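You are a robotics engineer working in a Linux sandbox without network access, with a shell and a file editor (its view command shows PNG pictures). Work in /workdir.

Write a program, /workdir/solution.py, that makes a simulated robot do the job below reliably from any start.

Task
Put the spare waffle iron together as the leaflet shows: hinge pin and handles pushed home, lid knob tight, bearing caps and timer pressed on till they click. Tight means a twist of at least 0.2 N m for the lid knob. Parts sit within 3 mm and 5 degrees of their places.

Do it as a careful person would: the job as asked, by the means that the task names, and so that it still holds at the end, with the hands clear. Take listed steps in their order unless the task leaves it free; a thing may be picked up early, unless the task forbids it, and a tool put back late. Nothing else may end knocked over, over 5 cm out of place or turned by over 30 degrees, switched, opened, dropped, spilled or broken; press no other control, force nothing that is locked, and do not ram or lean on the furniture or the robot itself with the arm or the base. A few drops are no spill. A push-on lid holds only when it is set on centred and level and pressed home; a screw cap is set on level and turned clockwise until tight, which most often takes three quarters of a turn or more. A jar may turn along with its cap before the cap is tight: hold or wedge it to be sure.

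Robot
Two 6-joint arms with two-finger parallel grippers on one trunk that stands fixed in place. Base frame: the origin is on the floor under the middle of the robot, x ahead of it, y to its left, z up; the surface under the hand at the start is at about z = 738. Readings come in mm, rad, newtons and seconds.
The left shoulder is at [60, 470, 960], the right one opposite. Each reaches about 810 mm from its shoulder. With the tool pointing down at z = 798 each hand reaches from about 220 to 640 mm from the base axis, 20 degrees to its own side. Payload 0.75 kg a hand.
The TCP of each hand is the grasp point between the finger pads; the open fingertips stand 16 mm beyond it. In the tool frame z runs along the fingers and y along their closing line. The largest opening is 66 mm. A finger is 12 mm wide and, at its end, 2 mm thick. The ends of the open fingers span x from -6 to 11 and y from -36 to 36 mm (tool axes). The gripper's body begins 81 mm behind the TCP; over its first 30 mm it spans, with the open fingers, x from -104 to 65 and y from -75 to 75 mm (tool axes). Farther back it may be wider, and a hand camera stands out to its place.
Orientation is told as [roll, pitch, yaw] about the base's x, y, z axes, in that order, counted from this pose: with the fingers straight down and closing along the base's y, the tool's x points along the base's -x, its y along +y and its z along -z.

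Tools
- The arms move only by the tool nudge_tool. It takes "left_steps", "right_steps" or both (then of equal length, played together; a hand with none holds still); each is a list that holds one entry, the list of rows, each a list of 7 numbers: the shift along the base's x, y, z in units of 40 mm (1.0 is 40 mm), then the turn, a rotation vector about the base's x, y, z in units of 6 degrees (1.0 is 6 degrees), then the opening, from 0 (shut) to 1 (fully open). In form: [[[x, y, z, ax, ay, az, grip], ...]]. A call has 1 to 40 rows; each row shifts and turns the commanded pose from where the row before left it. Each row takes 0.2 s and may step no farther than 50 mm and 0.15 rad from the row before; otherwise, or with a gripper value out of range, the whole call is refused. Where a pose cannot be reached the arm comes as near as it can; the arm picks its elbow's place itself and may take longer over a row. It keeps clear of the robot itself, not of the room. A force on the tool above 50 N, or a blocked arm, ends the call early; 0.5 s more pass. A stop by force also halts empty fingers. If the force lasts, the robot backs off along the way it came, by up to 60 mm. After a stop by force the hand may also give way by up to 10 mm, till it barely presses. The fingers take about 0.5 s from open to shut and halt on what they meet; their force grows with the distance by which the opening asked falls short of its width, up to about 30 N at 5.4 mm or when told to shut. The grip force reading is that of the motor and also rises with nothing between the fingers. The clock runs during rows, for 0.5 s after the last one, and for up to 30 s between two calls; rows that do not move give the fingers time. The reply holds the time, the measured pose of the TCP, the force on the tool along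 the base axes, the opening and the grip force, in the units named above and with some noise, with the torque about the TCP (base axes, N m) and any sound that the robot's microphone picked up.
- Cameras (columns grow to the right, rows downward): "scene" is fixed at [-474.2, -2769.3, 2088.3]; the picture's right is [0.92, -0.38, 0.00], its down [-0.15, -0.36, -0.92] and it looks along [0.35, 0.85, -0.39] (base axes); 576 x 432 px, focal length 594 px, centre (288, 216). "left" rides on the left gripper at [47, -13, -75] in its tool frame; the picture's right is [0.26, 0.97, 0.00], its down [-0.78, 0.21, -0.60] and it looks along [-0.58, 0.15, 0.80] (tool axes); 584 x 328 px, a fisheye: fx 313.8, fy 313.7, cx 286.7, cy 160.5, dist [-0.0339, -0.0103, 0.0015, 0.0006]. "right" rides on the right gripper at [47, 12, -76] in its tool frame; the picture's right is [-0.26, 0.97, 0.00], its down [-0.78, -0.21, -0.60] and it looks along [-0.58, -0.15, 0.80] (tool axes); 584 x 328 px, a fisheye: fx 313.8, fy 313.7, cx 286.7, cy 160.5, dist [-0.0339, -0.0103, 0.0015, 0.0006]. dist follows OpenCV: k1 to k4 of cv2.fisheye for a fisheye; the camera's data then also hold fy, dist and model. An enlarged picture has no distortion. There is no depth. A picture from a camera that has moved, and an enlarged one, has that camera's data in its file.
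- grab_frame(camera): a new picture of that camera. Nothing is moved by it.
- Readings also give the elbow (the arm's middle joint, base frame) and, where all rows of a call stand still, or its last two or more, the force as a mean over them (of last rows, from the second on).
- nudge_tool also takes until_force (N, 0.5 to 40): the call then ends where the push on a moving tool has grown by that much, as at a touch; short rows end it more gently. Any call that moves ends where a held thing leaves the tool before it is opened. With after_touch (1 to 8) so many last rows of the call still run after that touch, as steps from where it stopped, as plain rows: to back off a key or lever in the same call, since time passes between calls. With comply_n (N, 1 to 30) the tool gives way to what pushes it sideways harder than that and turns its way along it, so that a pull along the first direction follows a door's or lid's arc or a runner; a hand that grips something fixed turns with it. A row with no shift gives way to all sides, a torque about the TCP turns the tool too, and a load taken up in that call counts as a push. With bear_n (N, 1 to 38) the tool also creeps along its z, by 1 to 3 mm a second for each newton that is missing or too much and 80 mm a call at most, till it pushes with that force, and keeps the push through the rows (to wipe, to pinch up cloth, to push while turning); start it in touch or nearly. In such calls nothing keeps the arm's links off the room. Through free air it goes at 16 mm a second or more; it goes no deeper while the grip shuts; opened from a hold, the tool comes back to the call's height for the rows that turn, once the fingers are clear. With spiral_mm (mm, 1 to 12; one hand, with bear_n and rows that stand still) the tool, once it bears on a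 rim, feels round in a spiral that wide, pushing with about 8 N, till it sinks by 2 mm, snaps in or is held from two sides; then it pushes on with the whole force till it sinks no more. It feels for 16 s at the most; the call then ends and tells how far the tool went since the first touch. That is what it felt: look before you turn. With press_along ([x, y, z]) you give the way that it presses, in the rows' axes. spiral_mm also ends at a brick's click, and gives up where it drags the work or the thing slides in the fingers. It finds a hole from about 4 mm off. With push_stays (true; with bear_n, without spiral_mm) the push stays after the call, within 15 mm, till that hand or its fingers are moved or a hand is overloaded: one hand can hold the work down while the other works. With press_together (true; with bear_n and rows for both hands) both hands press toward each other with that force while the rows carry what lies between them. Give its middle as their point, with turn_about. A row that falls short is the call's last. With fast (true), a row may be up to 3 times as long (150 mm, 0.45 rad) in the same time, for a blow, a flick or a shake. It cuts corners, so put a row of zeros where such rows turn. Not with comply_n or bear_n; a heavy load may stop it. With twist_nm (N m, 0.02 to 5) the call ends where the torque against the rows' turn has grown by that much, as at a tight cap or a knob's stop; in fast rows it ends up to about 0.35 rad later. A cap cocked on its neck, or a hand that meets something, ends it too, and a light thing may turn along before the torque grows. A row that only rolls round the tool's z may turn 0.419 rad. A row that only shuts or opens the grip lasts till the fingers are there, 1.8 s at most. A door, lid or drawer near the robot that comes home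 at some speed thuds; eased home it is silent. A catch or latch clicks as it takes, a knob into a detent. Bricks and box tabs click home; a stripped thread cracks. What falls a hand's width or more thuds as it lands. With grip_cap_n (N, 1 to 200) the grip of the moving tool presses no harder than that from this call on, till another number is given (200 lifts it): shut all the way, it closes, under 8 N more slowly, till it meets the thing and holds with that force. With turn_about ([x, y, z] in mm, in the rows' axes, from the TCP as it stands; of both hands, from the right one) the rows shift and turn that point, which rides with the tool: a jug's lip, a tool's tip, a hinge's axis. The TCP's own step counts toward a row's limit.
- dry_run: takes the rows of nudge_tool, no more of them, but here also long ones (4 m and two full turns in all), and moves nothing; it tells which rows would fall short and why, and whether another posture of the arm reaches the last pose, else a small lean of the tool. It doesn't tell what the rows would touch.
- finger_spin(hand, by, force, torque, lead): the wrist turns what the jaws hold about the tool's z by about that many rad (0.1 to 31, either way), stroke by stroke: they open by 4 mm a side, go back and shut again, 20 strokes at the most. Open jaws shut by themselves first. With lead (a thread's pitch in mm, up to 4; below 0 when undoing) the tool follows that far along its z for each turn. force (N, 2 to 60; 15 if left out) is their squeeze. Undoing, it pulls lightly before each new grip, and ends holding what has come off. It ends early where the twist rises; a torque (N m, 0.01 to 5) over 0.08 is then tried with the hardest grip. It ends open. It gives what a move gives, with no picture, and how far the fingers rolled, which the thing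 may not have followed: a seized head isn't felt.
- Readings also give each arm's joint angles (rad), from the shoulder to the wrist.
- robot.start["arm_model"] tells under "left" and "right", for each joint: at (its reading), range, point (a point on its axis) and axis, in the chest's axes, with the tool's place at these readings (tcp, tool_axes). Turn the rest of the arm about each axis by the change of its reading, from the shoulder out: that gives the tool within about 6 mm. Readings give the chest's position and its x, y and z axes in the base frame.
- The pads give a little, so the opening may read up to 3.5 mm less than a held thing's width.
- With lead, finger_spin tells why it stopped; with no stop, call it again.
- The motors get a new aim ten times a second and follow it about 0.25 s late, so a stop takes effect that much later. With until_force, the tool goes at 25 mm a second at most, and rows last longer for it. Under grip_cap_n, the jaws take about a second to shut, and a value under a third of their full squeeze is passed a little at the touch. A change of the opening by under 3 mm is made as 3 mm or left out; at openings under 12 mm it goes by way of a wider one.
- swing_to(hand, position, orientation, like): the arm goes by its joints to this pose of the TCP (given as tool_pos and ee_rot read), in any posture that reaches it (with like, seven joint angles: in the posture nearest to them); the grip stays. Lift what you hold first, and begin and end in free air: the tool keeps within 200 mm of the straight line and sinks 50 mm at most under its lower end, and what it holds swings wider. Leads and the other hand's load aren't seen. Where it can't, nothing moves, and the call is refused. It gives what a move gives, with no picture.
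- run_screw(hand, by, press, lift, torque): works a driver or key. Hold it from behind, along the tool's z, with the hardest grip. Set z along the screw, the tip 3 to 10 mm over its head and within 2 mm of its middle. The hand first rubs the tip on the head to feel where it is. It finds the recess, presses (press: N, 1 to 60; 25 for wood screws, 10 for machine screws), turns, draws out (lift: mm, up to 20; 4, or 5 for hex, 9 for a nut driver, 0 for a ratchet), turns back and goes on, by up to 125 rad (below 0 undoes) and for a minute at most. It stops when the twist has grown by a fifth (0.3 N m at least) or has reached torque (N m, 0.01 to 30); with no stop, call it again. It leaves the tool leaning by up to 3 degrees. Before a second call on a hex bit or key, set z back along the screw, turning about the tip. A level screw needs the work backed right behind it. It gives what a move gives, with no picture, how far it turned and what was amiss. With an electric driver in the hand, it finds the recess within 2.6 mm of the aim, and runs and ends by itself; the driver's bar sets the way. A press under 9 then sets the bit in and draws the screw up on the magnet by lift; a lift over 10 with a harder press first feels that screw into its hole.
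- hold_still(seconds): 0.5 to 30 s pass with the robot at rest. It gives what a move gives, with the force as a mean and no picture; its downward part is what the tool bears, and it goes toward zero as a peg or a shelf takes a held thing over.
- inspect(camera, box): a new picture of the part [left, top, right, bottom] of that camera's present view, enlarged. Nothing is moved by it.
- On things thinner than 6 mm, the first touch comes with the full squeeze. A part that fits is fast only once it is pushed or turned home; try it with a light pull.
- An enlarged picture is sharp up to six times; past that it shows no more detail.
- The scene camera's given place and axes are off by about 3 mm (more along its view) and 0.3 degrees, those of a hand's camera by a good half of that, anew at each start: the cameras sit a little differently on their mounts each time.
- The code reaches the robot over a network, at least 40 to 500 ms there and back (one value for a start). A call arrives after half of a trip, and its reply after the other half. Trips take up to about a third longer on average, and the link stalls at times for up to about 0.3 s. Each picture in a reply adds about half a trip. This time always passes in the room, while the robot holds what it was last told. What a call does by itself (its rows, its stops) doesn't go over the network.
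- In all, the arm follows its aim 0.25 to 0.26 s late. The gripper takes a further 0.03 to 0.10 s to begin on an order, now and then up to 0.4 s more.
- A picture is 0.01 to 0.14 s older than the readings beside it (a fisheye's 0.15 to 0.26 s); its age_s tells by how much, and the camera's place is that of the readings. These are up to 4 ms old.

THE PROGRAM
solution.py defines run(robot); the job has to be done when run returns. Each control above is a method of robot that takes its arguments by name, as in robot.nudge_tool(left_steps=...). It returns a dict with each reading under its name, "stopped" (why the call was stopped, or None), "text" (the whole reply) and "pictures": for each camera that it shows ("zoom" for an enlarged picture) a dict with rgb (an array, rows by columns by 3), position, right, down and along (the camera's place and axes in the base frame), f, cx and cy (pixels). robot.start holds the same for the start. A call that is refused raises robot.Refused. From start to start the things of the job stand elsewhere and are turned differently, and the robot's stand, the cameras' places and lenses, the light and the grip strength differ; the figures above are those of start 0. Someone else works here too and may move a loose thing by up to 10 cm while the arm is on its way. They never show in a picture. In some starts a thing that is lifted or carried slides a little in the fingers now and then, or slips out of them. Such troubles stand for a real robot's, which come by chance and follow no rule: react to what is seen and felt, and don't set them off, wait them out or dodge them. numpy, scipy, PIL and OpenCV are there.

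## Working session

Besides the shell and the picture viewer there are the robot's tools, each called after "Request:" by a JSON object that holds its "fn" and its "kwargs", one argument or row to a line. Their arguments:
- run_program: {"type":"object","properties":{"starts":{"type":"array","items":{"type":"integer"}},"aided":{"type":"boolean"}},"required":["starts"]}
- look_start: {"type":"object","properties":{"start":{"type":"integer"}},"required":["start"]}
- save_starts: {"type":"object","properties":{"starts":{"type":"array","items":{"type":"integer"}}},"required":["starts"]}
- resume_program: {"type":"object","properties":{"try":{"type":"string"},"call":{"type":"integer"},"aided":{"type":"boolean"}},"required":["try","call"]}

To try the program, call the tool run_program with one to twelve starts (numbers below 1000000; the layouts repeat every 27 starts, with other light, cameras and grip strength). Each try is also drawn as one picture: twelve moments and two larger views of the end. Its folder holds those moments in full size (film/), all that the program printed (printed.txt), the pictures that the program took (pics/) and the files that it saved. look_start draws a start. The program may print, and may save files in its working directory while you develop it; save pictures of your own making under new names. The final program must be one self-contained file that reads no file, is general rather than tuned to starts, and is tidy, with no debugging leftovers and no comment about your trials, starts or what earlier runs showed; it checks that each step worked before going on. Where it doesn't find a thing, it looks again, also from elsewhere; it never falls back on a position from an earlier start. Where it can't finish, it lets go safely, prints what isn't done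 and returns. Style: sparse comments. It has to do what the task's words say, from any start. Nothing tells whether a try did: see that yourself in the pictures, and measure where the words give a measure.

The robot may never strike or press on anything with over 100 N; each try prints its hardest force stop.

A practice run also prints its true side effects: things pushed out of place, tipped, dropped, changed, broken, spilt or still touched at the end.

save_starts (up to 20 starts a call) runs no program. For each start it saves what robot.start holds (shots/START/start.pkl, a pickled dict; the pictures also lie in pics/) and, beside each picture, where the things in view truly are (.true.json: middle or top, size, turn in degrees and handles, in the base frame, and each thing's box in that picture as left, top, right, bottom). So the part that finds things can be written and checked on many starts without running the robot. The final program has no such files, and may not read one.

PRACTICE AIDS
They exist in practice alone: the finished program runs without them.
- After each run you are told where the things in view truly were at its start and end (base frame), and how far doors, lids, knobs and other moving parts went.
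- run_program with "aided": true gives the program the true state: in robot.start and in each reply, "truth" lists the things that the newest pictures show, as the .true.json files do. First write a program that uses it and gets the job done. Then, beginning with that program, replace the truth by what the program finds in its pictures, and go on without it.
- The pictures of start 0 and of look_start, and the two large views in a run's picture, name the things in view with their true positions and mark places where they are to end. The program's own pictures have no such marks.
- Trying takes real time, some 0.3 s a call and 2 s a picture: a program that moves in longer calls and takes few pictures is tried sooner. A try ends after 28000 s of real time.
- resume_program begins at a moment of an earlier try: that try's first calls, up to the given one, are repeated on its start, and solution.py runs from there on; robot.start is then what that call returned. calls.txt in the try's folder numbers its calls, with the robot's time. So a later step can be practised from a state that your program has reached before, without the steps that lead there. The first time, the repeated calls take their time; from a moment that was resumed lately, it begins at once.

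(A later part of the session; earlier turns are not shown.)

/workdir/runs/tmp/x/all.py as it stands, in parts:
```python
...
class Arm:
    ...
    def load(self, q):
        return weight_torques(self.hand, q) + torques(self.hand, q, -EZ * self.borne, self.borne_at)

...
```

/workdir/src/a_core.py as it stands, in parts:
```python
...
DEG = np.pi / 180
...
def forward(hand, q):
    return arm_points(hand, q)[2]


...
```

```bash
cd /workdir && cat src/dev_log.py; cat kin.py; cat tmp/k0.py; cp -r src tmp/src_bak7; sed -n 1,60p src/a_core.py | grep -n "def \|=" | head -40
```

```text
import pickle, time, copy
np.set_printoptions(suppress=True, precision=2, linewidth=200)
OUT = open("out.txt", "w")
def say(*a):
    print(*a, file=OUT, flush=True)
NAMES = {'waffle iron frame': (FRAME, 0), 'drip pan': (PAN, 0), 'bearing block': (BLOCK, 0), 'iron housing': (HOUSING, -41), 'eared waffle grid': (EARED, 0),
         'bossed waffle grid': (BOSSED, 0), 'iron lid': (LID, -62.5), 'hinge pin': (PIN, 0), 'iron handle': (HANDLE, 0), 'bearing cap': (CAP, 0), 'lid knob': (KNOB, 0), 'clip-on timer': (TIMER, 0)}
def true_parts(reply):
    return [(NAMES[t['name']][0], flat(*t['centre'][:2], t['foot_top_z'][0], t['yaw'] * DEG) @ flat(NAMES[t['name']][1], 0, 0), t) for t in reply.get('truth', []) if t['name'] in NAMES]
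def show(T):
    return '(%.1f %.1f %.1f | %.1f %.1f %.1f)' % (*T[:3, 3], *Rotation.from_matrix(T[:3, :3]).as_euler('xyz', degrees=True))
class Spy:
    def __init__(self, robot):
        self.robot, self.start, self.Refused, self.n, self.truth, self.pic = robot, robot.start, robot.Refused, 0, true_parts(robot.start), None
    def __getattr__(self, name):
        def call(**kw):
            r = getattr(self.robot, name)(**kw); self.n += 1
            if r.get('truth'):
                new = true_parts(r)
                for k in {k for k, _, _ in new}:
                    mine, old = [t for t in new if t[0] is k], [t for t in self.truth if t[0] is k]
                    for t in mine:
                        if old: old.pop(int(np.argmin([gap(o[1], t[1])[0] for o in old])))
                    self.truth = [t for t in self.truth if t[0] is not k] + mine + old
            if r.get('pictures'): self.pic = list(r['pictures'].values())[0]
            extra = {k: v for k, v in r.items() if not k.startswith(("left_", "right_", "chest", "stopped in")) and k not in ("text", "pictures", "truth", "time", "head pan, tilt") and v is not None and 'times;' not in k and 'joints allow' not in k and k not in ('taken', 'stops so far')}
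            if extra: say('   !! call', self.n, name, str(extra)[:420])
            return r
        return call
class Logged:
    views = None
    def picture(self, arm, *a, **k):
        view = super().picture(arm, *a, **k)
        self.flush(); self.cur = (self.robot.n, view, [])
        if self.views is not None:
            self.views.append(dict(n=self.robot.n, hand=arm.hand, pic=self.robot.pic, reply={k: v for k, v in self.reply.items() if k not in ('pictures', 'truth')}, eye=arm.eye.pose(), truth=[(k.name, T) for k, T, t in self.robot.truth]))
        return view
    def flush(self):
        if getattr(self, 'cur', None):
            n, view, marks = self.cur
            im = (255 * (view.rgb / 255.) ** 0.75).astype(np.uint8); im[~view.free] = im[~view.free] // 2 + np.uint8([0, 0, 60])
            for uv, good in marks:
                for u in uv: cv2.circle(im, tuple(np.round(u * 8).astype(int)), 4, (0, 255, 0) if good else (255, 0, 255), -1, cv2.LINE_AA, 3)
            cv2.putText(im, '%d %s' % (n, view.arm.hand), (3, 14), 0, 0.5, (255, 255, 0))
            cv2.imwrite('v%04d.jpg' % n, im[..., ::-1], [cv2.IMWRITE_JPEG_QUALITY, 90]); self.cur = None
    def record(self, view, part, fit, good):
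        if getattr(self, 'cur', None) and self.cur[1] is view: self.cur[2].append((fit.trace().uv, good))
        name = part.kind.name if hasattr(part, 'kind') else 'fingers'
        err = ''
        ts = [T for k, T, t in self.robot.truth if hasattr(part, 'kind') and k is part.kind]
        if ts:
            P = part.pose(); T = min(ts, key=lambda T: np.linalg.norm(T[:3, 3] - P[:3, 3]))
            err = 'err %s %.1f' % (P[:3, 3] - T[:3, 3], wrap(yaw_of(P) - yaw_of(T), 2 * np.pi / part.kind.turns if part.kind.turns else 1e-9) / DEG)
        say('    v%d %s %-13s %s m%.2f n%3d s%4.1f d%s %s' % (self.robot.n, view.arm.hand[0], name, 'ok ' if good else 'BAD', fit.match, fit.shown, fit.strain, show(inv(fit.C0) @ fit.C), err))
    def noted(self, view, trials):
        for t in sorted(trials, key=lambda t: -t.rank)[:4]:
            fit, kind = t.fit, t.kind
            if t.rank > 0.3:
                P = view.arm.eye.pose() @ fit.C
                k, B, _ = min(self.robot.truth, key=lambda t: np.linalg.norm(t[1][:2, 3] - P[:2, 3]), default=(kind, P, 0))
                say('      try v%d %-13s r%.2f %s m%.2f n%3d s%4.1f tint %.2f sh%s f%s at %s  true %s %.0f mm %.0f deg' % (self.robot.n, kind.name, t.rank, 'GOOD' if t.good else 'no  ', fit.match, fit.shown, fit.strain, tint(view, kind, fit.C), *by_pieces(fit, kind), P[:2, 3].round(), k.name, np.linalg.norm(B[:2, 3] - P[:2, 3]), wrap(yaw_of(P) - yaw_of(B), 2 * np.pi / (kind.turns or 99)) / DEG))
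    def noted_end(self, view, part, k, pixels, shown):
        say('      end v%d k%d px %.0f shown %.2f sense %.2f' % (self.robot.n, k, pixels, shown, part.sense))
    def advanced(self, arm, goal, way, force):
        say('      adv c%d %s F%.1f left %.1f off %s w%.1f f%s dq%s' % (self.robot.n, arm.hand[0], force, (goal()[:3, 3] - arm.pose()[:3, 3]) @ way, show(pose(arm.pose()[:3, 3] - goal()[:3, 3], arm.pose()[:3, :3] @ goal()[:3, :3].T)), arm.width, arm.force.round(), ((arm.aim + arm.sag(arm.q) - arm.q) / DEG).round(1)))
    def take(self, arm, part, grip):
        T = part.pose() @ grip.T
        say('== take', part.kind.name, arm.hand, 'c%d r %.0f tilt %.0f slant %.0f' % (self.robot.n, np.linalg.norm((T[:3, 3] - shoulder(arm.hand))[:2]), np.arccos(-T[2, 2] * .99999) / DEG, grip.slant / DEG))
        super().take(arm, part, grip)
        say('   held w%.1f' % arm.width, show(inv(pose(PAD)) @ part.local @ grip.shut @ pose(PAD)))
    moves = None
    def send(self, plans, **how):
        r = super().send(plans, **how)
        if self.moves is not None:
            for arm in plans:
                self.moves.append(dict(n=self.robot.n, hand=arm.hand, q=arm.q.copy(), aim=arm.aim.copy(), side=arm.side.copy(), load=arm.load(arm.q), free=arm.touching is None and r, bias=arm.bias.copy(), force=arm.force, moment=np.array(self.reply[arm.hand + '_moment']), sag=arm.sag(arm.q), pushing=arm.pushing))
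        return r

def save_state(w, name):
    robot, w.robot, cur, w.cur, views, w.views = w.robot, None, getattr(w, 'cur', None), None, w.views, None
    kinds = {id(k): n for n, k in globals().items() if isinstance(k, Kind)}; shapes = {id(k.shape): n for n, k in globals().items() if isinstance(k, Kind)}
    class P(pickle.Pickler):
        def persistent_id(self, o):
            if id(o) in kinds: return ('k', kinds[id(o)])
            if id(o) in shapes: return ('s', shapes[id(o)])
            if isinstance(o, type) and globals().get(o.__name__) is o: return ('c', o.__name__)
    with open('state_%s_%d.pkl' % (name, robot.n), 'wb') as f: P(f).dump({k: v for k, v in w.__dict__.items() if k not in ('moves', 'reply')})
    say('## saved', name, robot.n)
    w.robot, w.cur, w.views = robot, cur, views
def load_state(cls, robot, blob, n):
    import io, base64, zlib
    class U(pickle.Unpickler):
        def persistent_load(self, p):
            return globals()[p[1]].shape if p[0] == 's' else globals()[p[1]]
    w = cls.__new__(cls); w.__dict__.update(U(io.BytesIO(zlib.decompress(base64.b64decode(blob)))).load()); w.robot = Spy(robot); w.robot.n = n
    return w
def truth_init(w):
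    zt = w.robot.truth[0][1][2, 3]
    for k, T, t in w.robot.truth:
        w.parts.append(Part(w.belief, k, w.table, shifted(T, (0, 0, -zt)), spread(3, 3, 0.15, 0.05, 0.05, 1)))
    w.leaflet = apply(w.of_kind(FRAME)[0].pose(), crust(corners(pm(260), (135, 345), (0, 275)), 12.0))
    for arm in w.arms: w.rest(arm)
    for arm in w.arms: w.calibrate_mount(arm)
    for arm, spots in ((w.right, ((600, -170), (380, -150), (690, -640), (390, -560))), (w.left, ((600, -100), (380, -80), (400, 230), (680, 380)))):
        for spot in spots:
            w.go_to_any(arm, w.viewpoints(arm, vec(*spot, 740), 450, (70, 60, 50), (290, 150)))
            w.measure_all(w.picture(arm), within=620)
        w.rest(arm)
def finish(w):
    w.flush(); pickle.dump(w.moves, open('moves.pkl', 'wb'))
    if w.views is not None: pickle.dump(w.views, open('views.pkl', 'wb'))
def _report(self, seat):
    tr = ''; part = seat.part
    ts = [t for k, T, t in self.robot.truth if k is part.kind]
    if ts:
        t = min(ts, key=lambda t: np.linalg.norm(np.array(t['centre']) - part.centre()))
        tr = 'truth %s z%s yaw %s' % (t['centre'], t['foot_top_z'], t['yaw'])
    say('   REPORT c%d' % self.robot.n, part.kind.name, 'vs seat', show(inv(seat.pose()) @ part.pose()), tr)
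Logged.report = _report
def _troubled(self, t):
    import traceback
    say('TROUBLE c%d' % self.robot.n, repr(t), '|', ' '.join(f.name for f in traceback.extract_tb(t.__traceback__)[1:]))
Logged.troubled = _troubled
class Full(Logged, Job):
    def look_at(self, arm, at, d):
        say('=== look', arm.hand, at.round(), 'turn', self.turn, 'c%d cpu %.0f' % (self.robot.n, time.process_time()), [k.name for k in self.missing()])
        super().look_at(arm, at, d)
    def lose(self, part):
        say('LOST c%d' % self.robot.n, part.kind.name); return super().lose(part)
    def steps(self):
        st = super().steps()
        if not hasattr(self, 'seats'): self.seats = [s for _, s in st]
        return [(f, s) for (f, _), s in zip(st, self.seats)]
    def attempt(self, action, most):
        say('#### attempt done=%d' % self.done, (ORDER + (FRAME,))[self.done].name if self.frame.fitted else 'table', 'c%d t%.0f cpu%.0f' % (self.robot.n, self.reply['time'], time.process_time()))
        save_state(self, 's%d' % self.done if self.frame.fitted else 'table')
        return super().attempt(action, most)
    def go_on(self):
        if not self.frame.fitted: self.attempt(self.prepare, 8)
        steps = self.steps(); self.assemble(steps[self.done:]); self.check_over(steps)
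def judge(w):
    """the true state against the seats"""
    w.robot.grab_frame(camera='scene')
    F = [T for k, T, t in w.robot.truth if k is FRAME][0]; ideal = {}
    for s in getattr(w, 'seats', []):
        B = (F if s.base is w.frame else ideal[s.base.kind]) @ s.local; ideal[s.kind] = B
        _, T, t = min([t for t in w.robot.truth if t[0] is s.kind], key=lambda t: gap(t[1], B)[0])
        D = inv(B) @ T
        say('JUDGE %-14s %s yaw %.1f height %.1f' % (s.kind.name, apply(D, s.kind.shape.middle) - s.kind.shape.middle, wrap(yaw_of(D), 2 * np.pi / (s.kind.turns or 9999)) / DEG, t['foot_top_z'][1] - t['foot_top_z'][0]))
def full_run(w, action):
    import traceback
    try:
        action(); say('FINISHED')
    except Exception:
        traceback.print_exc(file=OUT); say('FAILED')
    try:
        w.stand_back(); judge(w)
    except Exception:
        traceback.print_exc(file=OUT)
    finish(w)
def run_steps(w, first, last):
    w.frame.fitted = True
    if not hasattr(w, 'seats'): w.seats = [s for _, s in w.steps()]
    for k, (step, _) in enumerate(w.steps()):
        if first <= k <= last:
            say('#### step', k, step.__name__, 'c%d t%.0f cpu%.0f' % (w.robot.n, w.reply['time'], time.process_time()))
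            w.do_step(step, w.seats[k]); save_state(w, 's%d' % (k + 1))
def patch(w):
    for k, v in dict(clicks=0, pops=0, lost=[], turn=0, leads=[], handled=[]).items(): w.__dict__.setdefault(k, v)
    for p in w.parts:
        for k, v in dict(trust=3, sense=1, rested=p.local).items(): p.__dict__.setdefault(k, v)
    if not hasattr(w, 'probe'): w.probe = Part(w.belief, KNOB, w.table, np.eye(4), np.zeros((6, 6)))
    for arm in w.arms:
        arm.eased = arm.watched = None; arm.slipped = False
        if not hasattr(arm, 'borne'): arm.borne, arm.borne_at = 0.0, np.zeros(3)
import pickle,os,sys,glob,traceback
sys.path.insert(0,'/workdir')
from topview import truth_of
TR={s:truth_of(s) for s in range(27)}
src=''.join(open(f).read() for f in sorted(glob.glob('/workdir/src/[a-z]_*.py'))+['/workdir/src/dev_log.py','/workdir/src/dev_kin.py'])
D='/workdir/runs/tmp/'+os.environ.get('TAG','x'); os.makedirs(D,exist_ok=True); os.chdir(D); open('all.py','w').write(src)
exec(compile(src,'all.py','exec'))
Arm.learn=lambda self:None
Top=globals().get('Job',Workplace)
class Dev(Kin,Top): pass
class Fake:
    class Refused(Exception): pass
def draw(w,k=0.33):
    im=np.full((int(760*k),int(1560*k),3),255,np.uint8)
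    px=lambda P:((np.c_[680-P[:,1],920-P[:,0]])*k).astype(int)
    for sy in (470,-470): cv2.circle(im,tuple(px(np.array([[60,sy]]))[0].tolist()),int(560*k),(180,220,180),1)
    cv2.polylines(im,[px(apply(w.axes,[(*p,0) for p in rectangle((w.low[0],w.high[0]),(w.low[1],w.high[1]))]))],True,(200,200,200))
    COL={BLOCK:(255,100,0),CAP:(0,0,0),HANDLE:(0,0,255),PIN:(255,0,255),KNOB:(60,60,60),TIMER:(0,160,160)}
    for p in w.parts:
        for u,v in px(apply(p.pose(),p.kind.skin)):
            if 0<=v<im.shape[0] and 0<=u<im.shape[1]: im[v,u]=COL.get(p.kind,(150,150,150))
    return im
ims=[]
for s in eval(sys.argv[1]):
    f=Fake(); f.start=pickle.load(open(f'/workdir/shots/{s}/start.pkl','rb')); w=Dev(f); t0=time.process_time()
    T=true_parts(dict(truth=TR[s])); zt=T[0][1][2,3]; w.table.local[2,3]=zt
    for k,P,t in T: w.parts.append(Part(w.belief,k,w.table,shifted(P,(0,0,-zt)),spread(3,3,.15,.05,.05,1)))
    w.leaflet=apply(w.of_kind(FRAME)[0].pose(),crust(corners(pm(260),(135,345),(0,275)),12.0))
    say('START',s); res='ok'; im=None
    try:
        for arm in w.arms: w.rest(arm)
        w.plan_table(); w.attempt(w.prepare, 3); im=draw(w)
        if len(sys.argv)>2: st=w.steps(); w.assemble(st); w.check_over(st); w.stand_back()
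    except Trouble as e: res=w.doing+": "+str(e); im=None; say('TROUBLE',e); traceback.print_exc(file=OUT)
    print(s,len(T),res,'calls',w.calls,'pics',w.pics,'cpu %.0f'%(time.process_time()-t0),w.frame.pose()[:2,3],flush=True)
    im=draw(w) if im is None else im; cv2.putText(im,'%d %s'%(s,res),(5,15),0,0.5,(0,0,0)); ims.append(im)
while len(ims)%4: ims.append(ims[0]*0)
cv2.imwrite('a.png',np.vstack([np.hstack(ims[i:i+4]) for i in range(0,len(ims),4)]))
import pickle,os,sys,glob,traceback
sys.path.insert(0,'/workdir')
from topview import truth_of
TR={s:truth_of(s) for s in range(27)}
src=''.join(open(f).read() for f in sorted(glob.glob('/workdir/src/[a-z]_*.py'))+['/workdir/src/dev_log.py','/workdir/src/dev_kin.py'])
D='/workdir/runs/tmp/'+os.environ.get('TAG','x'); os.makedirs(D,exist_ok=True); os.chdir(D); open('all.py','w').write(src)
exec(compile(src,'all.py','exec'))
Arm.learn=lambda self:None
Top=globals().get('Job',Workplace)
class Dev(Kin,Job): pass
class Fake:
    class Refused(Exception): pass
def world(s):
    f=Fake(); f.start=pickle.load(open(f'/workdir/shots/{s}/start.pkl','rb')); w=Dev(f)
    T=true_parts(dict(truth=TR[s])); zt=T[0][1][2,3]; w.table.local[2,3]=zt
    for k,P,t in T: w.parts.append(Part(w.belief,k,w.table,shifted(P,(0,0,-zt)),spread(3,3,.15,.05,.05,1)))
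    w.leaflet=apply(w.of_kind(FRAME)[0].pose(),crust(corners(pm(260),(135,345),(0,275)),12.0))
    return w
6:DEG = np.pi / 180
7:EX, EY, EZ = np.eye(3)
8:SIDE = {"left": 1.0, "right": -1.0}
9:DOWN = np.diag([-1.0, 1.0, -1.0])
10:UPPER, UPPER_LEAN, FORE, HAND = 305.94, 0.1974, 300.0, 199.8
11:Q_LOW = np.array([-3.054, -1.815, 0.035, -3.054, -1.832, -3.054])
12:Q_HIGH = np.array([3.054, 1.221, 3.106, 3.054, 2.199, 3.054])
15:def vec(*a):
19:def unit(v):
20:    v = np.asarray(v, float)
24:def wrap(a, period=2 * np.pi):
28:def rot(v):
32:def rotvec(R):
36:def rx(a):
37:    c, s = np.cos(a), np.sin(a)
41:def ry(a):
42:    c, s = np.cos(a), np.sin(a)
46:def rz(a):
47:    c, s = np.cos(a), np.sin(a)
51:def pose(p=(0, 0, 0), R=None):
52:    T = np.eye(4)
53:    T[:3, 3] = p
55:        T[:3, :3] = R
59:def flat(x, y, z, yaw=0.0):
```

```bash
cd /workdir && cat tmp/m.py; ls runs/044_start12 | grep -v "^v" | head -30; grep -n "!! call 11[0-9][0-9]" runs/044_start12/out.txt | cut -c1-330 | head; sed -n '1098,1135p' runs/044_start12/calls.txt | cut -c1-200
```

```text
import pickle, sys, numpy as np
sys.path.insert(0,'.')
exec(open('src/a_core.py').read())
np.set_printoptions(suppress=True, precision=1, linewidth=220)
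run, a, b = sys.argv[1], int(sys.argv[2]), int(sys.argv[3])
for m in pickle.load(open(f'runs/{run}/moves.pkl','rb')):
    if a <= m['n'] <= b:
        T = forward(m['hand'], m['q'])
        print(m['n'], m['hand'][0], 'q', m['q']/DEG, 'tcp', T[:3,3], 'r %.0f' % np.linalg.norm((T[:3,3]-shoulder(m['hand']))[:2]), 'lag', (m['aim']+m['sag']-m['q'])/DEG, 'load', m['load'][1:3], 'f', m['force'], 'bias', m['bias'][1:3]/DEG)
calls.txt
film
film.png
moves.pkl
out.txt
pics
printed.txt
solution.py
state_s0_339.pkl
state_s10_980.pkl
state_s11_1041.pkl
state_s12_1191.pkl
state_s13_1246.pkl
state_s14_1325.pkl
state_s14_1328.pkl
state_s14_1349.pkl
state_s14_1379.pkl
state_s14_1382.pkl
state_s14_1384.pkl
state_s14_1387.pkl
state_s1_378.pkl
state_s2_417.pkl
state_s3_455.pkl
state_s4_534.pkl
state_s5_586.pkl
state_s6_636.pkl
state_s7_696.pkl
state_s8_782.pkl
state_s9_839.pkl
state_table_84.pkl
1295:   !! call 1102 nudge_tool {'stopped': 'stopped in row 3 (right hand): the torque grew by the amount asked; the commanded pose is now the measured one'}
1358:   !! call 1179 nudge_tool {'stopped': 'stopped in row 29 (right hand): the torque grew by the amount asked; the commanded pose is now the measured one'}
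1098 2124.4 s nudge_tool
1099 2126.5 s nudge_tool
1100 2128.7 s nudge_tool
1101 2130.4 s nudge_tool
1102 2131.6 s nudge_tool
1103 2132.7 s swing_to
1104 2134.2 s nudge_tool
1105 2135.7 s nudge_tool
1106 2137.3 s nudge_tool
1107 2138.8 s nudge_tool
1108 2140.4 s nudge_tool
1109 2141.9 s nudge_tool
1110 2143.4 s nudge_tool
1111 2145.0 s nudge_tool
1112 2146.6 s nudge_tool
1113 2148.1 s nudge_tool
1114 2149.6 s nudge_tool
1115 2151.2 s nudge_tool
1116 2152.7 s nudge_tool
1117 2154.3 s nudge_tool
1118 2155.8 s nudge_tool
1119 2157.4 s nudge_tool
1120 2158.7 s nudge_tool
1121 2158.9 s inspect
1122 2161.7 s nudge_tool
1123 2164.3 s nudge_tool
1124 2168.2 s nudge_tool
1125 2171.2 s nudge_tool
1126 2174.2 s nudge_tool
1127 2175.9 s nudge_tool
1128 2177.2 s nudge_tool
1129 2179.0 s nudge_tool
1130 2181.7 s nudge_tool
1131 2183.7 s nudge_tool
1132 2189.8 s nudge_tool
1133 2190.0 s grab_frame
1134 2193.1 s nudge_tool
1135 2193.3 s grab_frame
```

```bash
cd /workdir && python tmp/m.py 044_start12 1095 1135 | cut -c1-220
```

```text
1095 l q [ 50.6   6.2  99.7  22.5  39.7 -63.3] tcp [ 337.1   55.5 1014.5] r 499 lag [ 0.   0.4 -0.2  0.4 -0.2 -0.3] load [6.1 4.2] f [-6.   6.9 -1. ] bias [ 0.1 -0.3]
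1096 r q [45.7 22.8 80.8  1.8 76.   1. ] tcp [ 380.1 -133.3  943.3] r 465 lag [ 5.   1.4  0.1  1.5 -2.9 -0.5] load [7.4 3.8] f [1.3 1.4 4.3] bias [-0.8  0.1]
1097 r q [  44.7   20.3   86.3    4.7   69.  -150.9] tcp [ 378.6 -133.2  936.1] r 464 lag [ 6.   3.9 -5.2 -1.2  4.   1.2] load [7.2 3.8] f [3.4 3.8 0. ] bias [-0.8  0.1]
1098 r q [  44.5   20.    86.2    4.9   68.9 -150.9] tcp [ 379.8 -133.4  939.1] r 464 lag [ 6.2  4.7 -6.  -1.3  4.5  1.5] load [7.1 3.8] f [-7.6 -7.6 -1.7] bias [-0.8  0.1]
1099 r q [  44.5   19.9   86.3    4.7   69.  -150.9] tcp [ 380.1 -134.6  939.2] r 464 lag [ 6.2  4.7 -6.1 -1.1  4.4  1.6] load [7.1 3.8] f [-8.1 -7.7 -1.2] bias [-0.8  0.1]
1100 r q [  44.6   19.9   86.3    4.8   69.1 -150.8] tcp [ 379.  -133.6  939.4] r 464 lag [ 6.1  4.7 -6.  -1.2  4.3  1.6] load [7.1 3.8] f [-7.7 -8.3 -1.6] bias [-0.8  0.1]
1101 r q [  44.5   20.1   86.     4.8   69.4 -150.7] tcp [ 379.4 -133.7  939.3] r 464 lag [ 6.1  4.6 -5.8 -1.2  4.   1.5] load [7.2 3.8] f [-5.7 -6.1 -0.1] bias [-0.8  0.1]
1102 r q [  44.2   19.2   87.6    5.7   67.6 -148.9] tcp [ 378.4 -134.8  938.4] r 462 lag [ 4.9  0.8 -0.1  1.8 -2.9 -0.6] load [7.1 3.8] f [-6.4 -6.5 -5.1] bias [-0.8  0.1]
1104 r q [  45.4   20.1   86.6    5.2   66.7 -146.4] tcp [ 378.2 -123.8  937.3] r 470 lag [ 4.   1.3 -0.7  1.3 -0.3  0.1] load [7.2 3.8] f [ -5.8 -20.5   3.4] bias [-0.8  0.1]
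1105 r q [  45.5   20.    86.7    5.    66.7 -143.4] tcp [ 377.8 -123.7  937.3] r 470 lag [ 3.8  0.4 -0.8  1.5 -0.3  0.1] load [7.2 3.8] f [ -3.6 -18.1  -3.3] bias [-0.8  0.1]
1106 r q [  45.6   20.1   86.6    5.    66.8 -140.3] tcp [ 377.2 -123.4  937.3] r 470 lag [ 3.8 -0.1 -0.7  1.5 -0.4  0. ] load [7.2 3.8] f [ -1.  -15.3  -5.1] bias [-0.8  0.1]
1107 r q [  45.7   20.1   86.6    4.9   66.9 -137.4] tcp [ 376.7 -123.2  937.3] r 470 lag [ 3.7 -0.1 -0.7  1.6 -0.5  0.1] load [7.2 3.8] f [ -0.9 -14.9  -5.9] bias [-0.8  0.1]
1108 r q [  45.7   20.1   86.5    4.9   67.1 -134.4] tcp [ 376.6 -123.3  937.4] r 470 lag [ 3.7 -0.1 -0.6  1.5 -0.7  0.1] load [7.2 3.8] f [ -0.8 -15.   -5.9] bias [-0.8  0.1]
1109 r q [  45.7   20.1   86.6    5.    66.9 -131.6] tcp [ 376.4 -123.2  937.4] r 469 lag [ 3.7 -0.1 -0.7  1.5 -0.5  0.2] load [7.2 3.8] f [ -2.  -15.3  -6.1] bias [-0.8  0.1]
1110 r q [  45.7   20.1   86.6    5.    67.  -128.7] tcp [ 376.1 -123.1  937.4] r 469 lag [ 3.7 -0.1 -0.7  1.5 -0.6  0.4] load [7.2 3.8] f [ -1.7 -15.6  -6.4] bias [-0.8  0.1]
1111 r q [  45.8   20.1   86.6    4.9   67.1 -125.7] tcp [ 375.7 -123.   937.5] r 469 lag [ 3.6 -0.1 -0.7  1.6 -0.7  0.3] load [7.2 3.8] f [ -1.6 -14.5  -6.8] bias [-0.8  0.1]
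1112 r q [  45.8   20.1   86.5    5.    67.1 -122.5] tcp [ 375.5 -122.8  937.6] r 469 lag [ 3.6 -0.1 -0.7  1.5 -0.7  0.2] load [7.2 3.8] f [ -3.6 -16.6  -7.3] bias [-0.8  0.1]
1113 r q [  45.8   20.1   86.5    5.    67.1 -119.4] tcp [ 375.4 -122.5  937.8] r 469 lag [ 3.5 -0.1 -0.7  1.5 -0.7  0.1] load [7.2 3.8] f [  0.8 -12.8  -5.5] bias [-0.8  0.1]
1114 r q [  45.8   20.1   86.4    5.    67.1 -116.4] tcp [ 375.6 -122.2  938.1] r 470 lag [ 3.5 -0.1 -0.6  1.5 -0.7  0. ] load [7.2 3.8] f [ -3.7 -17.   -8.6] bias [-0.8  0.1]
1115 r q [  45.9   20.1   86.4    4.9   67.1 -113.4] tcp [ 375.6 -122.   938.1] r 470 lag [ 3.5 -0.1 -0.5  1.6 -0.7  0.1] load [7.2 3.8] f [  0.2 -13.1  -6.5] bias [-0.8  0.1]
1116 r q [  45.9   20.1   86.4    4.9   67.1 -110.6] tcp [ 375.5 -121.9  938.1] r 470 lag [ 3.5 -0.1 -0.6  1.6 -0.7  0.3] load [7.2 3.8] f [  1.7 -10.9  -6.2] bias [-0.8  0.1]
1117 r q [  45.9   20.    86.5    5.    66.9 -107.5] tcp [ 375.7 -121.7  938.2] r 470 lag [ 3.5 -0.  -0.6  1.5 -0.5  0.2] load [7.2 3.8] f [  0.7 -12.5  -5.3] bias [-0.8  0.1]
1118 r q [  45.9   20.1   86.4    4.9   66.9 -104.8] tcp [ 375.7 -121.5  938.1] r 470 lag [ 3.5 -0.1 -0.6  1.5 -0.5  0.5] load [7.2 3.8] f [  0.8 -12.   -6.2] bias [-0.8  0.1]
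1119 r q [  45.9   20.1   86.4    4.9   66.9 -101.6] tcp [ 375.9 -121.3  938.2] r 471 lag [ 3.4 -0.1 -0.6  1.6 -0.5  0.3] load [7.2 3.8] f [  1.1 -12.3  -5.4] bias [-0.8  0.1]
1120 r q [  45.9   20.1   86.4    4.9   66.9 -101.8] tcp [ 375.9 -121.2  938.2] r 471 lag [ 3.4 -0.1 -0.5  1.6 -0.5 -0.3] load [7.2 3.8] f [  0.7 -12.4  -5.5] bias [-0.8  0.1]
1122 r q [  49.5   20.1   85.6    6.6   66.9 -102.3] tcp [352.1 -95.9 942.9] r 475 lag [-0.1 -0.1  0.2 -0.2 -0.5  0.2] load [7.2 3.8] f [-1.6 -4.1 -2.9] bias [-0.8  0.1]
1123 r q [  54.2   20.1   85.3    8.1   64.  -149.4] tcp [323.7 -61.2 946.9] r 486 lag [ 0.1  0.  -0.   0.2  0.1 -0.2] load [7.2 3.9] f [ 0.1 -0.  -2.3] bias [-0.8  0.1]
1124 r q [  51.8   25.3   78.4    3.7   74.  -155.2] tcp [348.2 -83.8 935.3] r 482 lag [-0.3  0.7 -0.2 -0.1  0.1 -0.2] load [7.6 3.8] f [-6.9 -8.2 -1.6] bias [-0.8  0.1]
1125 r q [  51.6   25.2   78.7    3.7   73.8 -160.3] tcp [349.  -84.7 934.9] r 482 lag [-0.1 -0.7  0.1 -0.1  0.3 -0.2] load [7.6 3.8] f [ 5.8  8.2 -3. ] bias [-0.8  0.1]
1126 r q [  51.6   25.    78.9    3.8   73.8 -165.5] tcp [348.7 -85.9 934.9] r 481 lag [-0.  -0.5 -0.5 -0.2  0.3  0. ] load [7.6 3.8] f [ 2.3  3.5 -4.8] bias [-0.8  0.1]
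1127 r q [  51.6   25.1   78.5    3.6   74.3 -165.4] tcp [349.2 -86.2 936.2] r 481 lag [-0.1 -0.6 -0.1 -0.  -0.2 -0.1] load [7.6 3.8] f [ 0.1  0.6 -5.3] bias [-0.8  0.1]
1128 r q [  56.4   25.1   78.6    5.1   71.8 -165.9] tcp [316.2 -53.2 936.9] r 489 lag [-0.1  0.8 -0.1  0.2 -0.2 -0.2] load [7.7 3.8] f [-0.8  1.   2.4] bias [-0.8  0.1]
1129 r q [  56.4   25.1   78.6    5.1   71.8 -165.9] tcp [316.2 -53.2 936.9] r 489 lag [-0.1  0.8 -0.1  0.2 -0.2 -0.2] load [7.7 3.8] f [0.2 0.4 1.4] bias [-0.8  0.1]
1130 r q [  61.1   24.4   75.1    6.8   73.9 -166.5] tcp [281.  -23.7 961.6] r 498 lag [-0.  -0.9 -0.1 -0.  -0.   0.2] load [7.7 3.9] f [ 1.   2.1 -6.3] bias [-0.8  0.1]
1131 r q [  65.9   24.1   72.1    7.9   75.2 -166.8] tcp [242.5   2.3 981. ] r 506 lag [-0.3 -0.9 -0.2  0.5  0.1 -0. ] load [7.7 4. ] f [ 1.   2.8 -5.7] bias [-0.8  0.1]
1132 r q [ 41.8   8.2  75.6   9.5 103.8  -1. ] tcp [ 317.1 -196.9 1085.6] r 375 lag [ 0.1 -0.6  0.1  0.   0.6  0.3] load [5.9 3.8] f [9.3 8.3 3.2] bias [ 0.2 -0. ]
1134 r q [47.3 22.3 70.5  0.8 87.1  2.2] tcp [ 376.1 -123.1 1000.7] r 469 lag [-0.1  1.  -0.5 -0.1 -0.3  0. ] load [7.4 3.9] f [-8.1 -9.1 -2.6] bias [0.1 0.1]
```

```bash
cd /workdir && cat > tmp/b.py <<'E'
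import pickle, sys, glob, numpy as np
np.set_printoptions(suppress=True, precision=1, linewidth=220)
for d in sorted(glob.glob('runs/%s_start*' % sys.argv[1])):
    try: ms = pickle.load(open(d + '/moves.pkl','rb'))
    except Exception: continue
    for hand in ('left','right'):
        big = False
        for m in ms:
            if m['hand'] != hand: continue
            b = np.degrees(m['bias']); now = np.abs(b).max() > (1.0 if big else 2.0)
            if now != big: print(d[5:], hand, m['n'], 'BIG' if now else 'ok', b)
            big = now
E
python tmp/b.py 044 | head -70
```

```text
044_start1 left 1002 BIG [ 1.  -0.2 -0.   0.6 -0.  -2.6]
044_start1 left 1010 ok [ 0.1 -0.5  0.6  0.2 -0.4 -0.4]
044_start1 left 1064 BIG [ 0.1  2.5 -0.1 -0.1  0.5 -0.1]
044_start1 left 1083 ok [-0.   0.8 -0.1 -0.1 -0.   0.1]
044_start1 right 471 BIG [-0.9 -2.4 -0.6 -0.3 -0.2  1. ]
044_start1 right 513 ok [ 0.2  0.3 -1.  -0.3  0.1  0.2]
044_start1 right 1101 BIG [ 0.4  0.4  0.7 -2.6 -0.4  2.6]
044_start1 right 1387 ok [ 0.1  0.2  0.1 -0.2 -0.2  0.2]
044_start10 left 1326 BIG [-0.1 -1.8  2.8 -0.2 -1.  -0.2]
044_start10 left 1349 ok [-0.2 -0.1 -0.3 -0.2 -0.1 -0.3]
044_start10 right 458 BIG [-0.3  0.  -1.1  4.   0.6 -3.8]
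044_start10 right 462 ok [-0.3 -1.   0.2  0.2 -0.2 -0.5]
044_start10 right 980 BIG [-0.9 -0.6  0.2  1.4 -0.2 -2.1]
044_start10 right 993 ok [-0.6 -0.1 -0.4  0.5  0.3 -0.8]
044_start12 left 799 BIG [ 2.4  0.1 -0.1  0.4 -0.6  1.7]
044_start12 left 801 ok [ 0.2 -0.   0.  -0.4 -0.1  0.4]
044_start12 left 852 BIG [-1.  -0.4  0.6 -0.8  0.3 -2. ]
044_start12 left 854 ok [ 0.1 -0.3  0.3 -0.  -0.5  0. ]
044_start12 left 903 BIG [-2.  -0.4 -0.3 -0.8  0.8 -2.7]
044_start12 left 911 ok [-0.1 -0.3 -0.6 -0.2  0.1  0. ]
044_start12 right 876 BIG [-5.4 -0.6 -0.1 -3.1  0.1  0.3]
044_start12 right 1132 ok [ 0.2  0.2 -0.  -0.6  0.1  0.2]
044_start14 right 336 BIG [-2.1 -0.2 -0.4 -0.4  0.5 -0.2]
044_start14 right 340 ok [ 0.1 -0.3 -0.2  0.2  0.2  0.1]
044_start17 left 30 BIG [ 0.   0.5 -2.   0.3  1.3 -0.3]
044_start17 left 32 ok [ 0.1  0.4 -1.  -0.1  0.6 -0.2]
044_start17 left 352 BIG [ 1.2  0.5 -1.   0.3 -0.   2. ]
044_start17 left 364 ok [-0.1 -0.1 -0.2 -0.4  0.4  0.3]
044_start17 left 809 BIG [ 2.1  0.4 -1.3  1.  -0.8  1.8]
044_start17 left 815 ok [-0.1  0.1 -0.6 -0.1  0.6 -0.1]
044_start17 left 832 BIG [ 3.7 -0.2 -0.1  1.1 -0.4  2.8]
044_start17 left 834 ok [-0.  -0.4  0.3 -0.2 -0.2  0.1]
044_start17 left 851 BIG [ 3.3 -0.1 -0.1  0.9 -0.4  1.8]
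044_start17 left 853 ok [-0.1 -0.2  0.  -0.1  0.  -0. ]
044_start17 left 982 BIG [-0.5  0.6  1.3  2.6 -1.  -2.4]
044_start17 left 1008 ok [-0.2  0.5  0.9 -0.   0.4  0.3]
044_start17 left 1091 BIG [-0.3  0.   2.2  0.8 -1.5 -0.2]
044_start17 left 1119 ok [ 0.2  0.9 -0.   0.1  0.6  0.1]
044_start17 left 1237 BIG [-3.4 -1.7  0.2 -1.2  3.2 -4.7]
044_start17 left 1259 ok [-0.4  0.2 -0.7 -0.6 -0.1 -0.1]
044_start17 right 322 BIG [-2.1 -0.1 -0.8 -0.9 -0.5 -0.8]
044_start17 right 332 ok [ 0.2 -0.1 -0.3 -0.   0.3 -0.1]
044_start17 right 372 BIG [-0.6 -0.5  1.7 -0.4 -2.3  1.3]
044_start17 right 406 ok [ 0.1  0.   0.4 -0.8 -0.1  0.9]
044_start17 right 418 BIG [-0.3 -1.1  2.6  1.1 -1.8 -0.4]
044_start17 right 521 ok [ 0.1  0.5 -0.1 -0.8 -0.3  0.7]
044_start17 right 536 BIG [-0.2 -0.2  2.2  1.1 -1.4 -0.3]
044_start17 right 574 ok [ 0.1  0.1  0.8 -0.9 -0.8  0.7]
044_start17 right 637 BIG [-0.2 -0.4  1.6 -1.1 -2.2  0.6]
044_start17 right 691 ok [-0.3  1.  -0.5 -0.6  0.1 -0.6]
044_start17 right 873 BIG [ 0.9  0.7  1.8 -2.1 -2.1  1.4]
044_start17 right 967 ok [-0.1 -0.6 -0.2 -0.2 -0.1 -0.4]
044_start17 right 1296 BIG [ 0.4  1.1 -1.7 -0.7  2.1 -0. ]
044_start19 left 372 BIG [ 2.4  0.4 -0.6  0.7  0.1  1.7]
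044_start19 left 374 ok [ 0.1 -0.3  0.2 -0.3  0.1  0.3]
044_start19 left 853 BIG [ 1.7 -0.1 -0.1  0.8 -1.5  2.8]
044_start19 left 861 ok [-0.2 -0.5  0.6  0.2 -0.5 -0.3]
044_start19 left 879 BIG [ 3.4 -0.  -0.3  0.7  0.1  2.4]
044_start19 left 881 ok [-0.1 -0.1 -0.4 -0.1  0.4 -0.1]
044_start19 left 898 BIG [ 3.4 -0.1 -0.2  0.5 -0.3  2.3]
044_start19 left 900 ok [ 0.  -0.1 -0.3 -0.2  0.1  0.2]
044_start19 left 954 BIG [ 2.8  0.1 -0.3  0.5 -0.1  2.1]
044_start19 left 958 ok [-0.1  0.  -0.3  0.1  0.  -0. ]
044_start19 left 975 BIG [ 2.9 -0.1 -0.3  0.3  0.1  2.7]
044_start19 left 979 ok [ 0.1 -0.1 -0.4 -0.2  0.2  0.3]
044_start19 left 996 BIG [ 2.6 -0.3  0.2  0.2 -0.4  2.2]
044_start19 left 1002 ok [-0.  -0.2 -0.  -0.1 -0.2 -0.2]
044_start19 left 1061 BIG [ 2.5 -0.2  0.2  0.   0.1  2.5]
044_start19 left 1067 ok [ 0.1 -0.3  0.1 -0.5 -0.   0.5]
044_start19 left 1215 BIG [-0.6  0.4  1.7  2.2 -1.9 -2.1]
```

```bash
cd /workdir && cat > tmp/m3.py <<'E'
import pickle, sys, numpy as np
exec(open('src/a_core.py').read())
np.set_printoptions(suppress=True, precision=1, linewidth=220)
run, a, b = sys.argv[1], int(sys.argv[2]), int(sys.argv[3])
for m in pickle.load(open(f'runs/{run}/moves.pkl','rb')):
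    if a <= m['n'] <= b:
        T = forward(m['hand'], m['q'])
        print(m['n'], m['hand'][0], 'q', (m['q']/DEG).round(), 'tcp', T[:3,3].round(), 'lag', (m['aim']+m['sag']-m['q'])/DEG, 'f', m['force'].round(), 'bias', m['bias']/DEG)
E
python tmp/m3.py 044_start12 866 880; grep -E "call 8[67][0-9]|TROUBLE c8[67]" runs/044_start12/out.txt | cut -c1-300; echo; python tmp/m3.py 044_start1 1092 1104;  grep -E "call 1(09|10)[0-9]|TROUBLE c1[01]" runs/044_start1/out.txt | cut -c1-300; echo;  python tmp/m3.py 044_start19 876 882; grep -h "!! call" runs/044_start*/out.txt | sed -E 's/[0-9]+(\.[0-9]+)?/N/g' | cut -c1-230 | sort | uniq -c | sort -rn | head -20
```

```text
866 r q [ -19.   20.  118.    3.   42. -108.] tcp [ 402. -579.  798.] lag [-0.1  1.2 -0.6 -0.1 -0.   0.2] f [-6.  2.  7.] bias [ 0.3 -0.5  0.3 -0.2 -0.3  0.2]
867 r q [ -19.   16.  117.    3.   48. -107.] tcp [ 403. -579.  830.] lag [-0.3  0.1 -0.5  0.1  0.1 -0.1] f [  2.  -1. -10.] bias [ 0.3 -0.5  0.3 -0.2 -0.3  0.2]
869 r q [ 35.  20.  77.  -1.  83. -46.] tcp [ 433. -208.  988.] lag [ 5.5  1.5 -0.1  3.1 -0.1 -0.2] f [ -4. -21.  -4.] bias [ 0.3 -0.7  0.2 -0.3 -0.1  0.2]
870 l q [ 48.  39.  61.   9.  79. -43.] tcp [394.  53. 901.] lag [-0.3 -0.4  0.2  0.1  0.  -0.2] f [-10.  11.  -1.] bias [ 0.3  0.4 -0.2 -0.1 -0.   0.2]
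872 l q [59. 17. 78. -7. 73. -4.] tcp [ 326.   66. 1005.] lag [ 0.  -0.7  0.4 -0.3 -0.1  0.2] f [  8. -13.   2.] bias [ 0.3  0.4 -0.2 -0.1 -0.   0.2]
876 r q [ -18.   21.  109.    5.   49. -107.] tcp [ 442. -578.  826.] lag [ 3.8 -3.2  8.1  2.2 -1.3 -3.2] f [ 1. -1.  2.] bias [-5.4 -0.6 -0.1 -3.1  0.1  0.3]
878 r q [ -20.   19.  118.    4.   43. -110.] tcp [ 398. -578.  802.] lag [ 3.9 -4.2  7.3  2.2 -0.7 -3.5] f [10. -3. -8.] bias [-3.9  3.2 -7.8 -2.2  1.2  3.1]
879 r q [ -19.   20.  118.    5.   43. -110.] tcp [ 401. -579.  799.] lag [ 4.1 -2.6  7.2  2.4 -1.4 -3.3] f [-9.  3.  2.] bias [-4.   3.5 -7.3 -2.2  0.7  3.3]
880 r q [ -19.   20.  118.    4.   43. -109.] tcp [ 402. -579.  799.] lag [ 4.  -2.6  7.4  2.5 -0.9 -3.8] f [-2.  0.  1.] bias [-4.   3.5 -7.3 -2.2  0.7  3.3]
   !! call 870 nudge_tool {'stopped': 'stopped in row 8 (left hand): the force on the tool passed its limit at 50 N (the readings are from after the stop); the commanded pose is now the measured one', 'heard': 'pop'}
TROUBLE c874 Trouble('the lid is not seen against its seat') | <lambda> do_step fit_lid install line_up study

1092 l q [ 50.  41.  73.   7.  59. -32.] tcp [391.  42. 824.] lag [ 1.6  0.9 -0.8  0.5 -0.4  0.5] f [-13.  21.   3.] bias [-0.2 -0.2  0.1 -0.3  0.3  0.2]
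1094 l q [ 52.  46.  65.   6.  63. -29.] tcp [394.  16. 824.] lag [ 1.8  0.7 -0.4  0.5 -0.4  0.1] f [-13.  23.   1.] bias [-0.5 -0.2  0.2 -0.3  0.2 -0.1]
1096 l q [ 52.  46.  64.   6.  63. -29.] tcp [394.  16. 824.] lag [ 0.2  0.2 -0.2 -0.1 -0.   0.2] f [-6.  9. -2.] bias [-0.1 -0.2  0.2 -0.   0.1 -0.1]
1097 l q [ 52.  46.  64.   6.  63. -29.] tcp [394.  16. 824.] lag [ 0.2  0.2 -0.2 -0.1 -0.   0.2] f [-1.  1. -1.] bias [-0.1 -0.2  0.2 -0.   0.1 -0.1]
1098 l q [ 51.  43.  64.   6.  66. -29.] tcp [394.  20. 851.] lag [-0.  -1.1  0.7 -0.1 -0.  -0.1] f [  7. -10.  -5.] bias [-0.1 -0.2  0.2 -0.   0.1 -0.1]
1099 l q [ 51.  41.  63.   6.  68. -29.] tcp [395.  23. 874.] lag [-0.  -1.1 -0.  -0.1  0.1  0. ] f [ 1. -2. -7.] bias [-0.1 -0.2  0.2 -0.   0.1 -0.1]
1101 r q [  -9.   14.  114.   -0.   51. -110.] tcp [ 426. -529.  851.] lag [-0.2  0.8 -0.6  0.4  2.  -0.1] f [1. 0. 4.] bias [ 0.4  0.4  0.7 -2.6 -0.4  2.6]
1103 r q [  -9.   18.  116.   -3.   47. -107.] tcp [ 419. -533.  823.] lag [ 0.1  0.8 -0.8  0.3  2.4 -0.4] f [ 1. -0.  4.] bias [ 0.2 -0.1  0.8 -0.5 -2.   0.2]
1104 r q [  -9.   18.  115.   -3.   47. -108.] tcp [ 418. -533.  819.] lag [ 0.4  0.6 -1.2  0.2  2.1  0.1] f [-7.  1.  3.] bias [-0.  -0.1  0.9 -0.5 -2.4  0.4]
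TROUBLE c1029 Trouble('the left hand was stopped on its way') | <lambda> do_step fit_bossed lay_on install line_up make_way travel

877 l q [ 44.  34.  87.  12.  52. -53.] tcp [402. 100. 826.] lag [-6.5  0.7  0.  -1.6 -0.1 -3.5] f [-22.  -2.  -0.] bias [ 1.7 -0.1 -0.2  0.2  0.1  1.4]
879 l q [ 44.  34.  87.  12.  52. -53.] tcp [403. 100. 827.] lag [-3.4  0.   0.3 -0.7 -0.1 -2.4] f [-2.  2. -0.] bias [ 3.4 -0.  -0.3  0.7  0.1  2.4]
881 l q [ 44.  34.  87.  11.  52. -53.] tcp [402.  99. 827.] lag [ 0.1  0.1  0.3  0.2 -0.3  0. ] f [ 4. 10.  5.] bias [-0.1 -0.1 -0.4 -0.1  0.4 -0.1]
882 l q [ 45.  34.  86.  11.  52. -50.] tcp [398.  94. 827.] lag [-0.8  0.1  0.4  0.2 -0.1 -2.6] f [2. 7. 1.] bias [-0.1 -0.1 -0.4 -0.1  0.4 -0.1]
     38    !! call N nudge_tool {'stopped': 'stopped in row N (left hand): the force on the tool passed its limit at N N (the readings are from after the stop); the commanded pose is now the measured one'}
     29    !! call N nudge_tool {'heard': 'snap'}
     14    !! call N nudge_tool {'stopped': 'stopped in row N (right hand): the force on the tool passed its limit at N N (the readings are from after the stop); the commanded pose is now the measured one'}
     13    !! call N nudge_tool {'stopped': 'stopped in row N (right hand): the torque grew by the amount asked; the commanded pose is now the measured one'}
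     12    !! call N nudge_tool {'stopped': 'stopped in row N (left hand): the arm was blocked; the commanded pose is now the measured one'}
      4    !! call N nudge_tool {'stopped': 'stopped in row N (right hand): the held thing left the tool; the commanded pose is now the measured one'}
      3    !! call N nudge_tool {'heard': 'pop'}
      2    !! call N nudge_tool {'stopped': 'stopped in row N (right hand): the arm was blocked; the commanded pose is now the measured one'}
      2    !! call N nudge_tool {'right hand out of reach, approached as far as the arm can': "row N (row N: the arm would meet the robot's body; short by N mm and N rad)"}
      1    !! call N nudge_tool {'stopped': 'stopped in row N (right hand): the force on the tool passed its limit at N N (the readings are from after the stop); the commanded pose is now the measured one', 'heard': 'snap'}
      1    !! call N nudge_tool {'stopped': 'stopped in row N (left hand): the held thing left the tool; the commanded pose is now the measured one'}
      1    !! call N nudge_tool {'stopped': 'stopped in row N (left hand): the force on the tool passed its limit at N N (the readings are from after the stop); the commanded pose is now the measured one', 'heard': 'pop'}
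      1    !! call N nudge_tool {'heard': 'pop, pop'}
```

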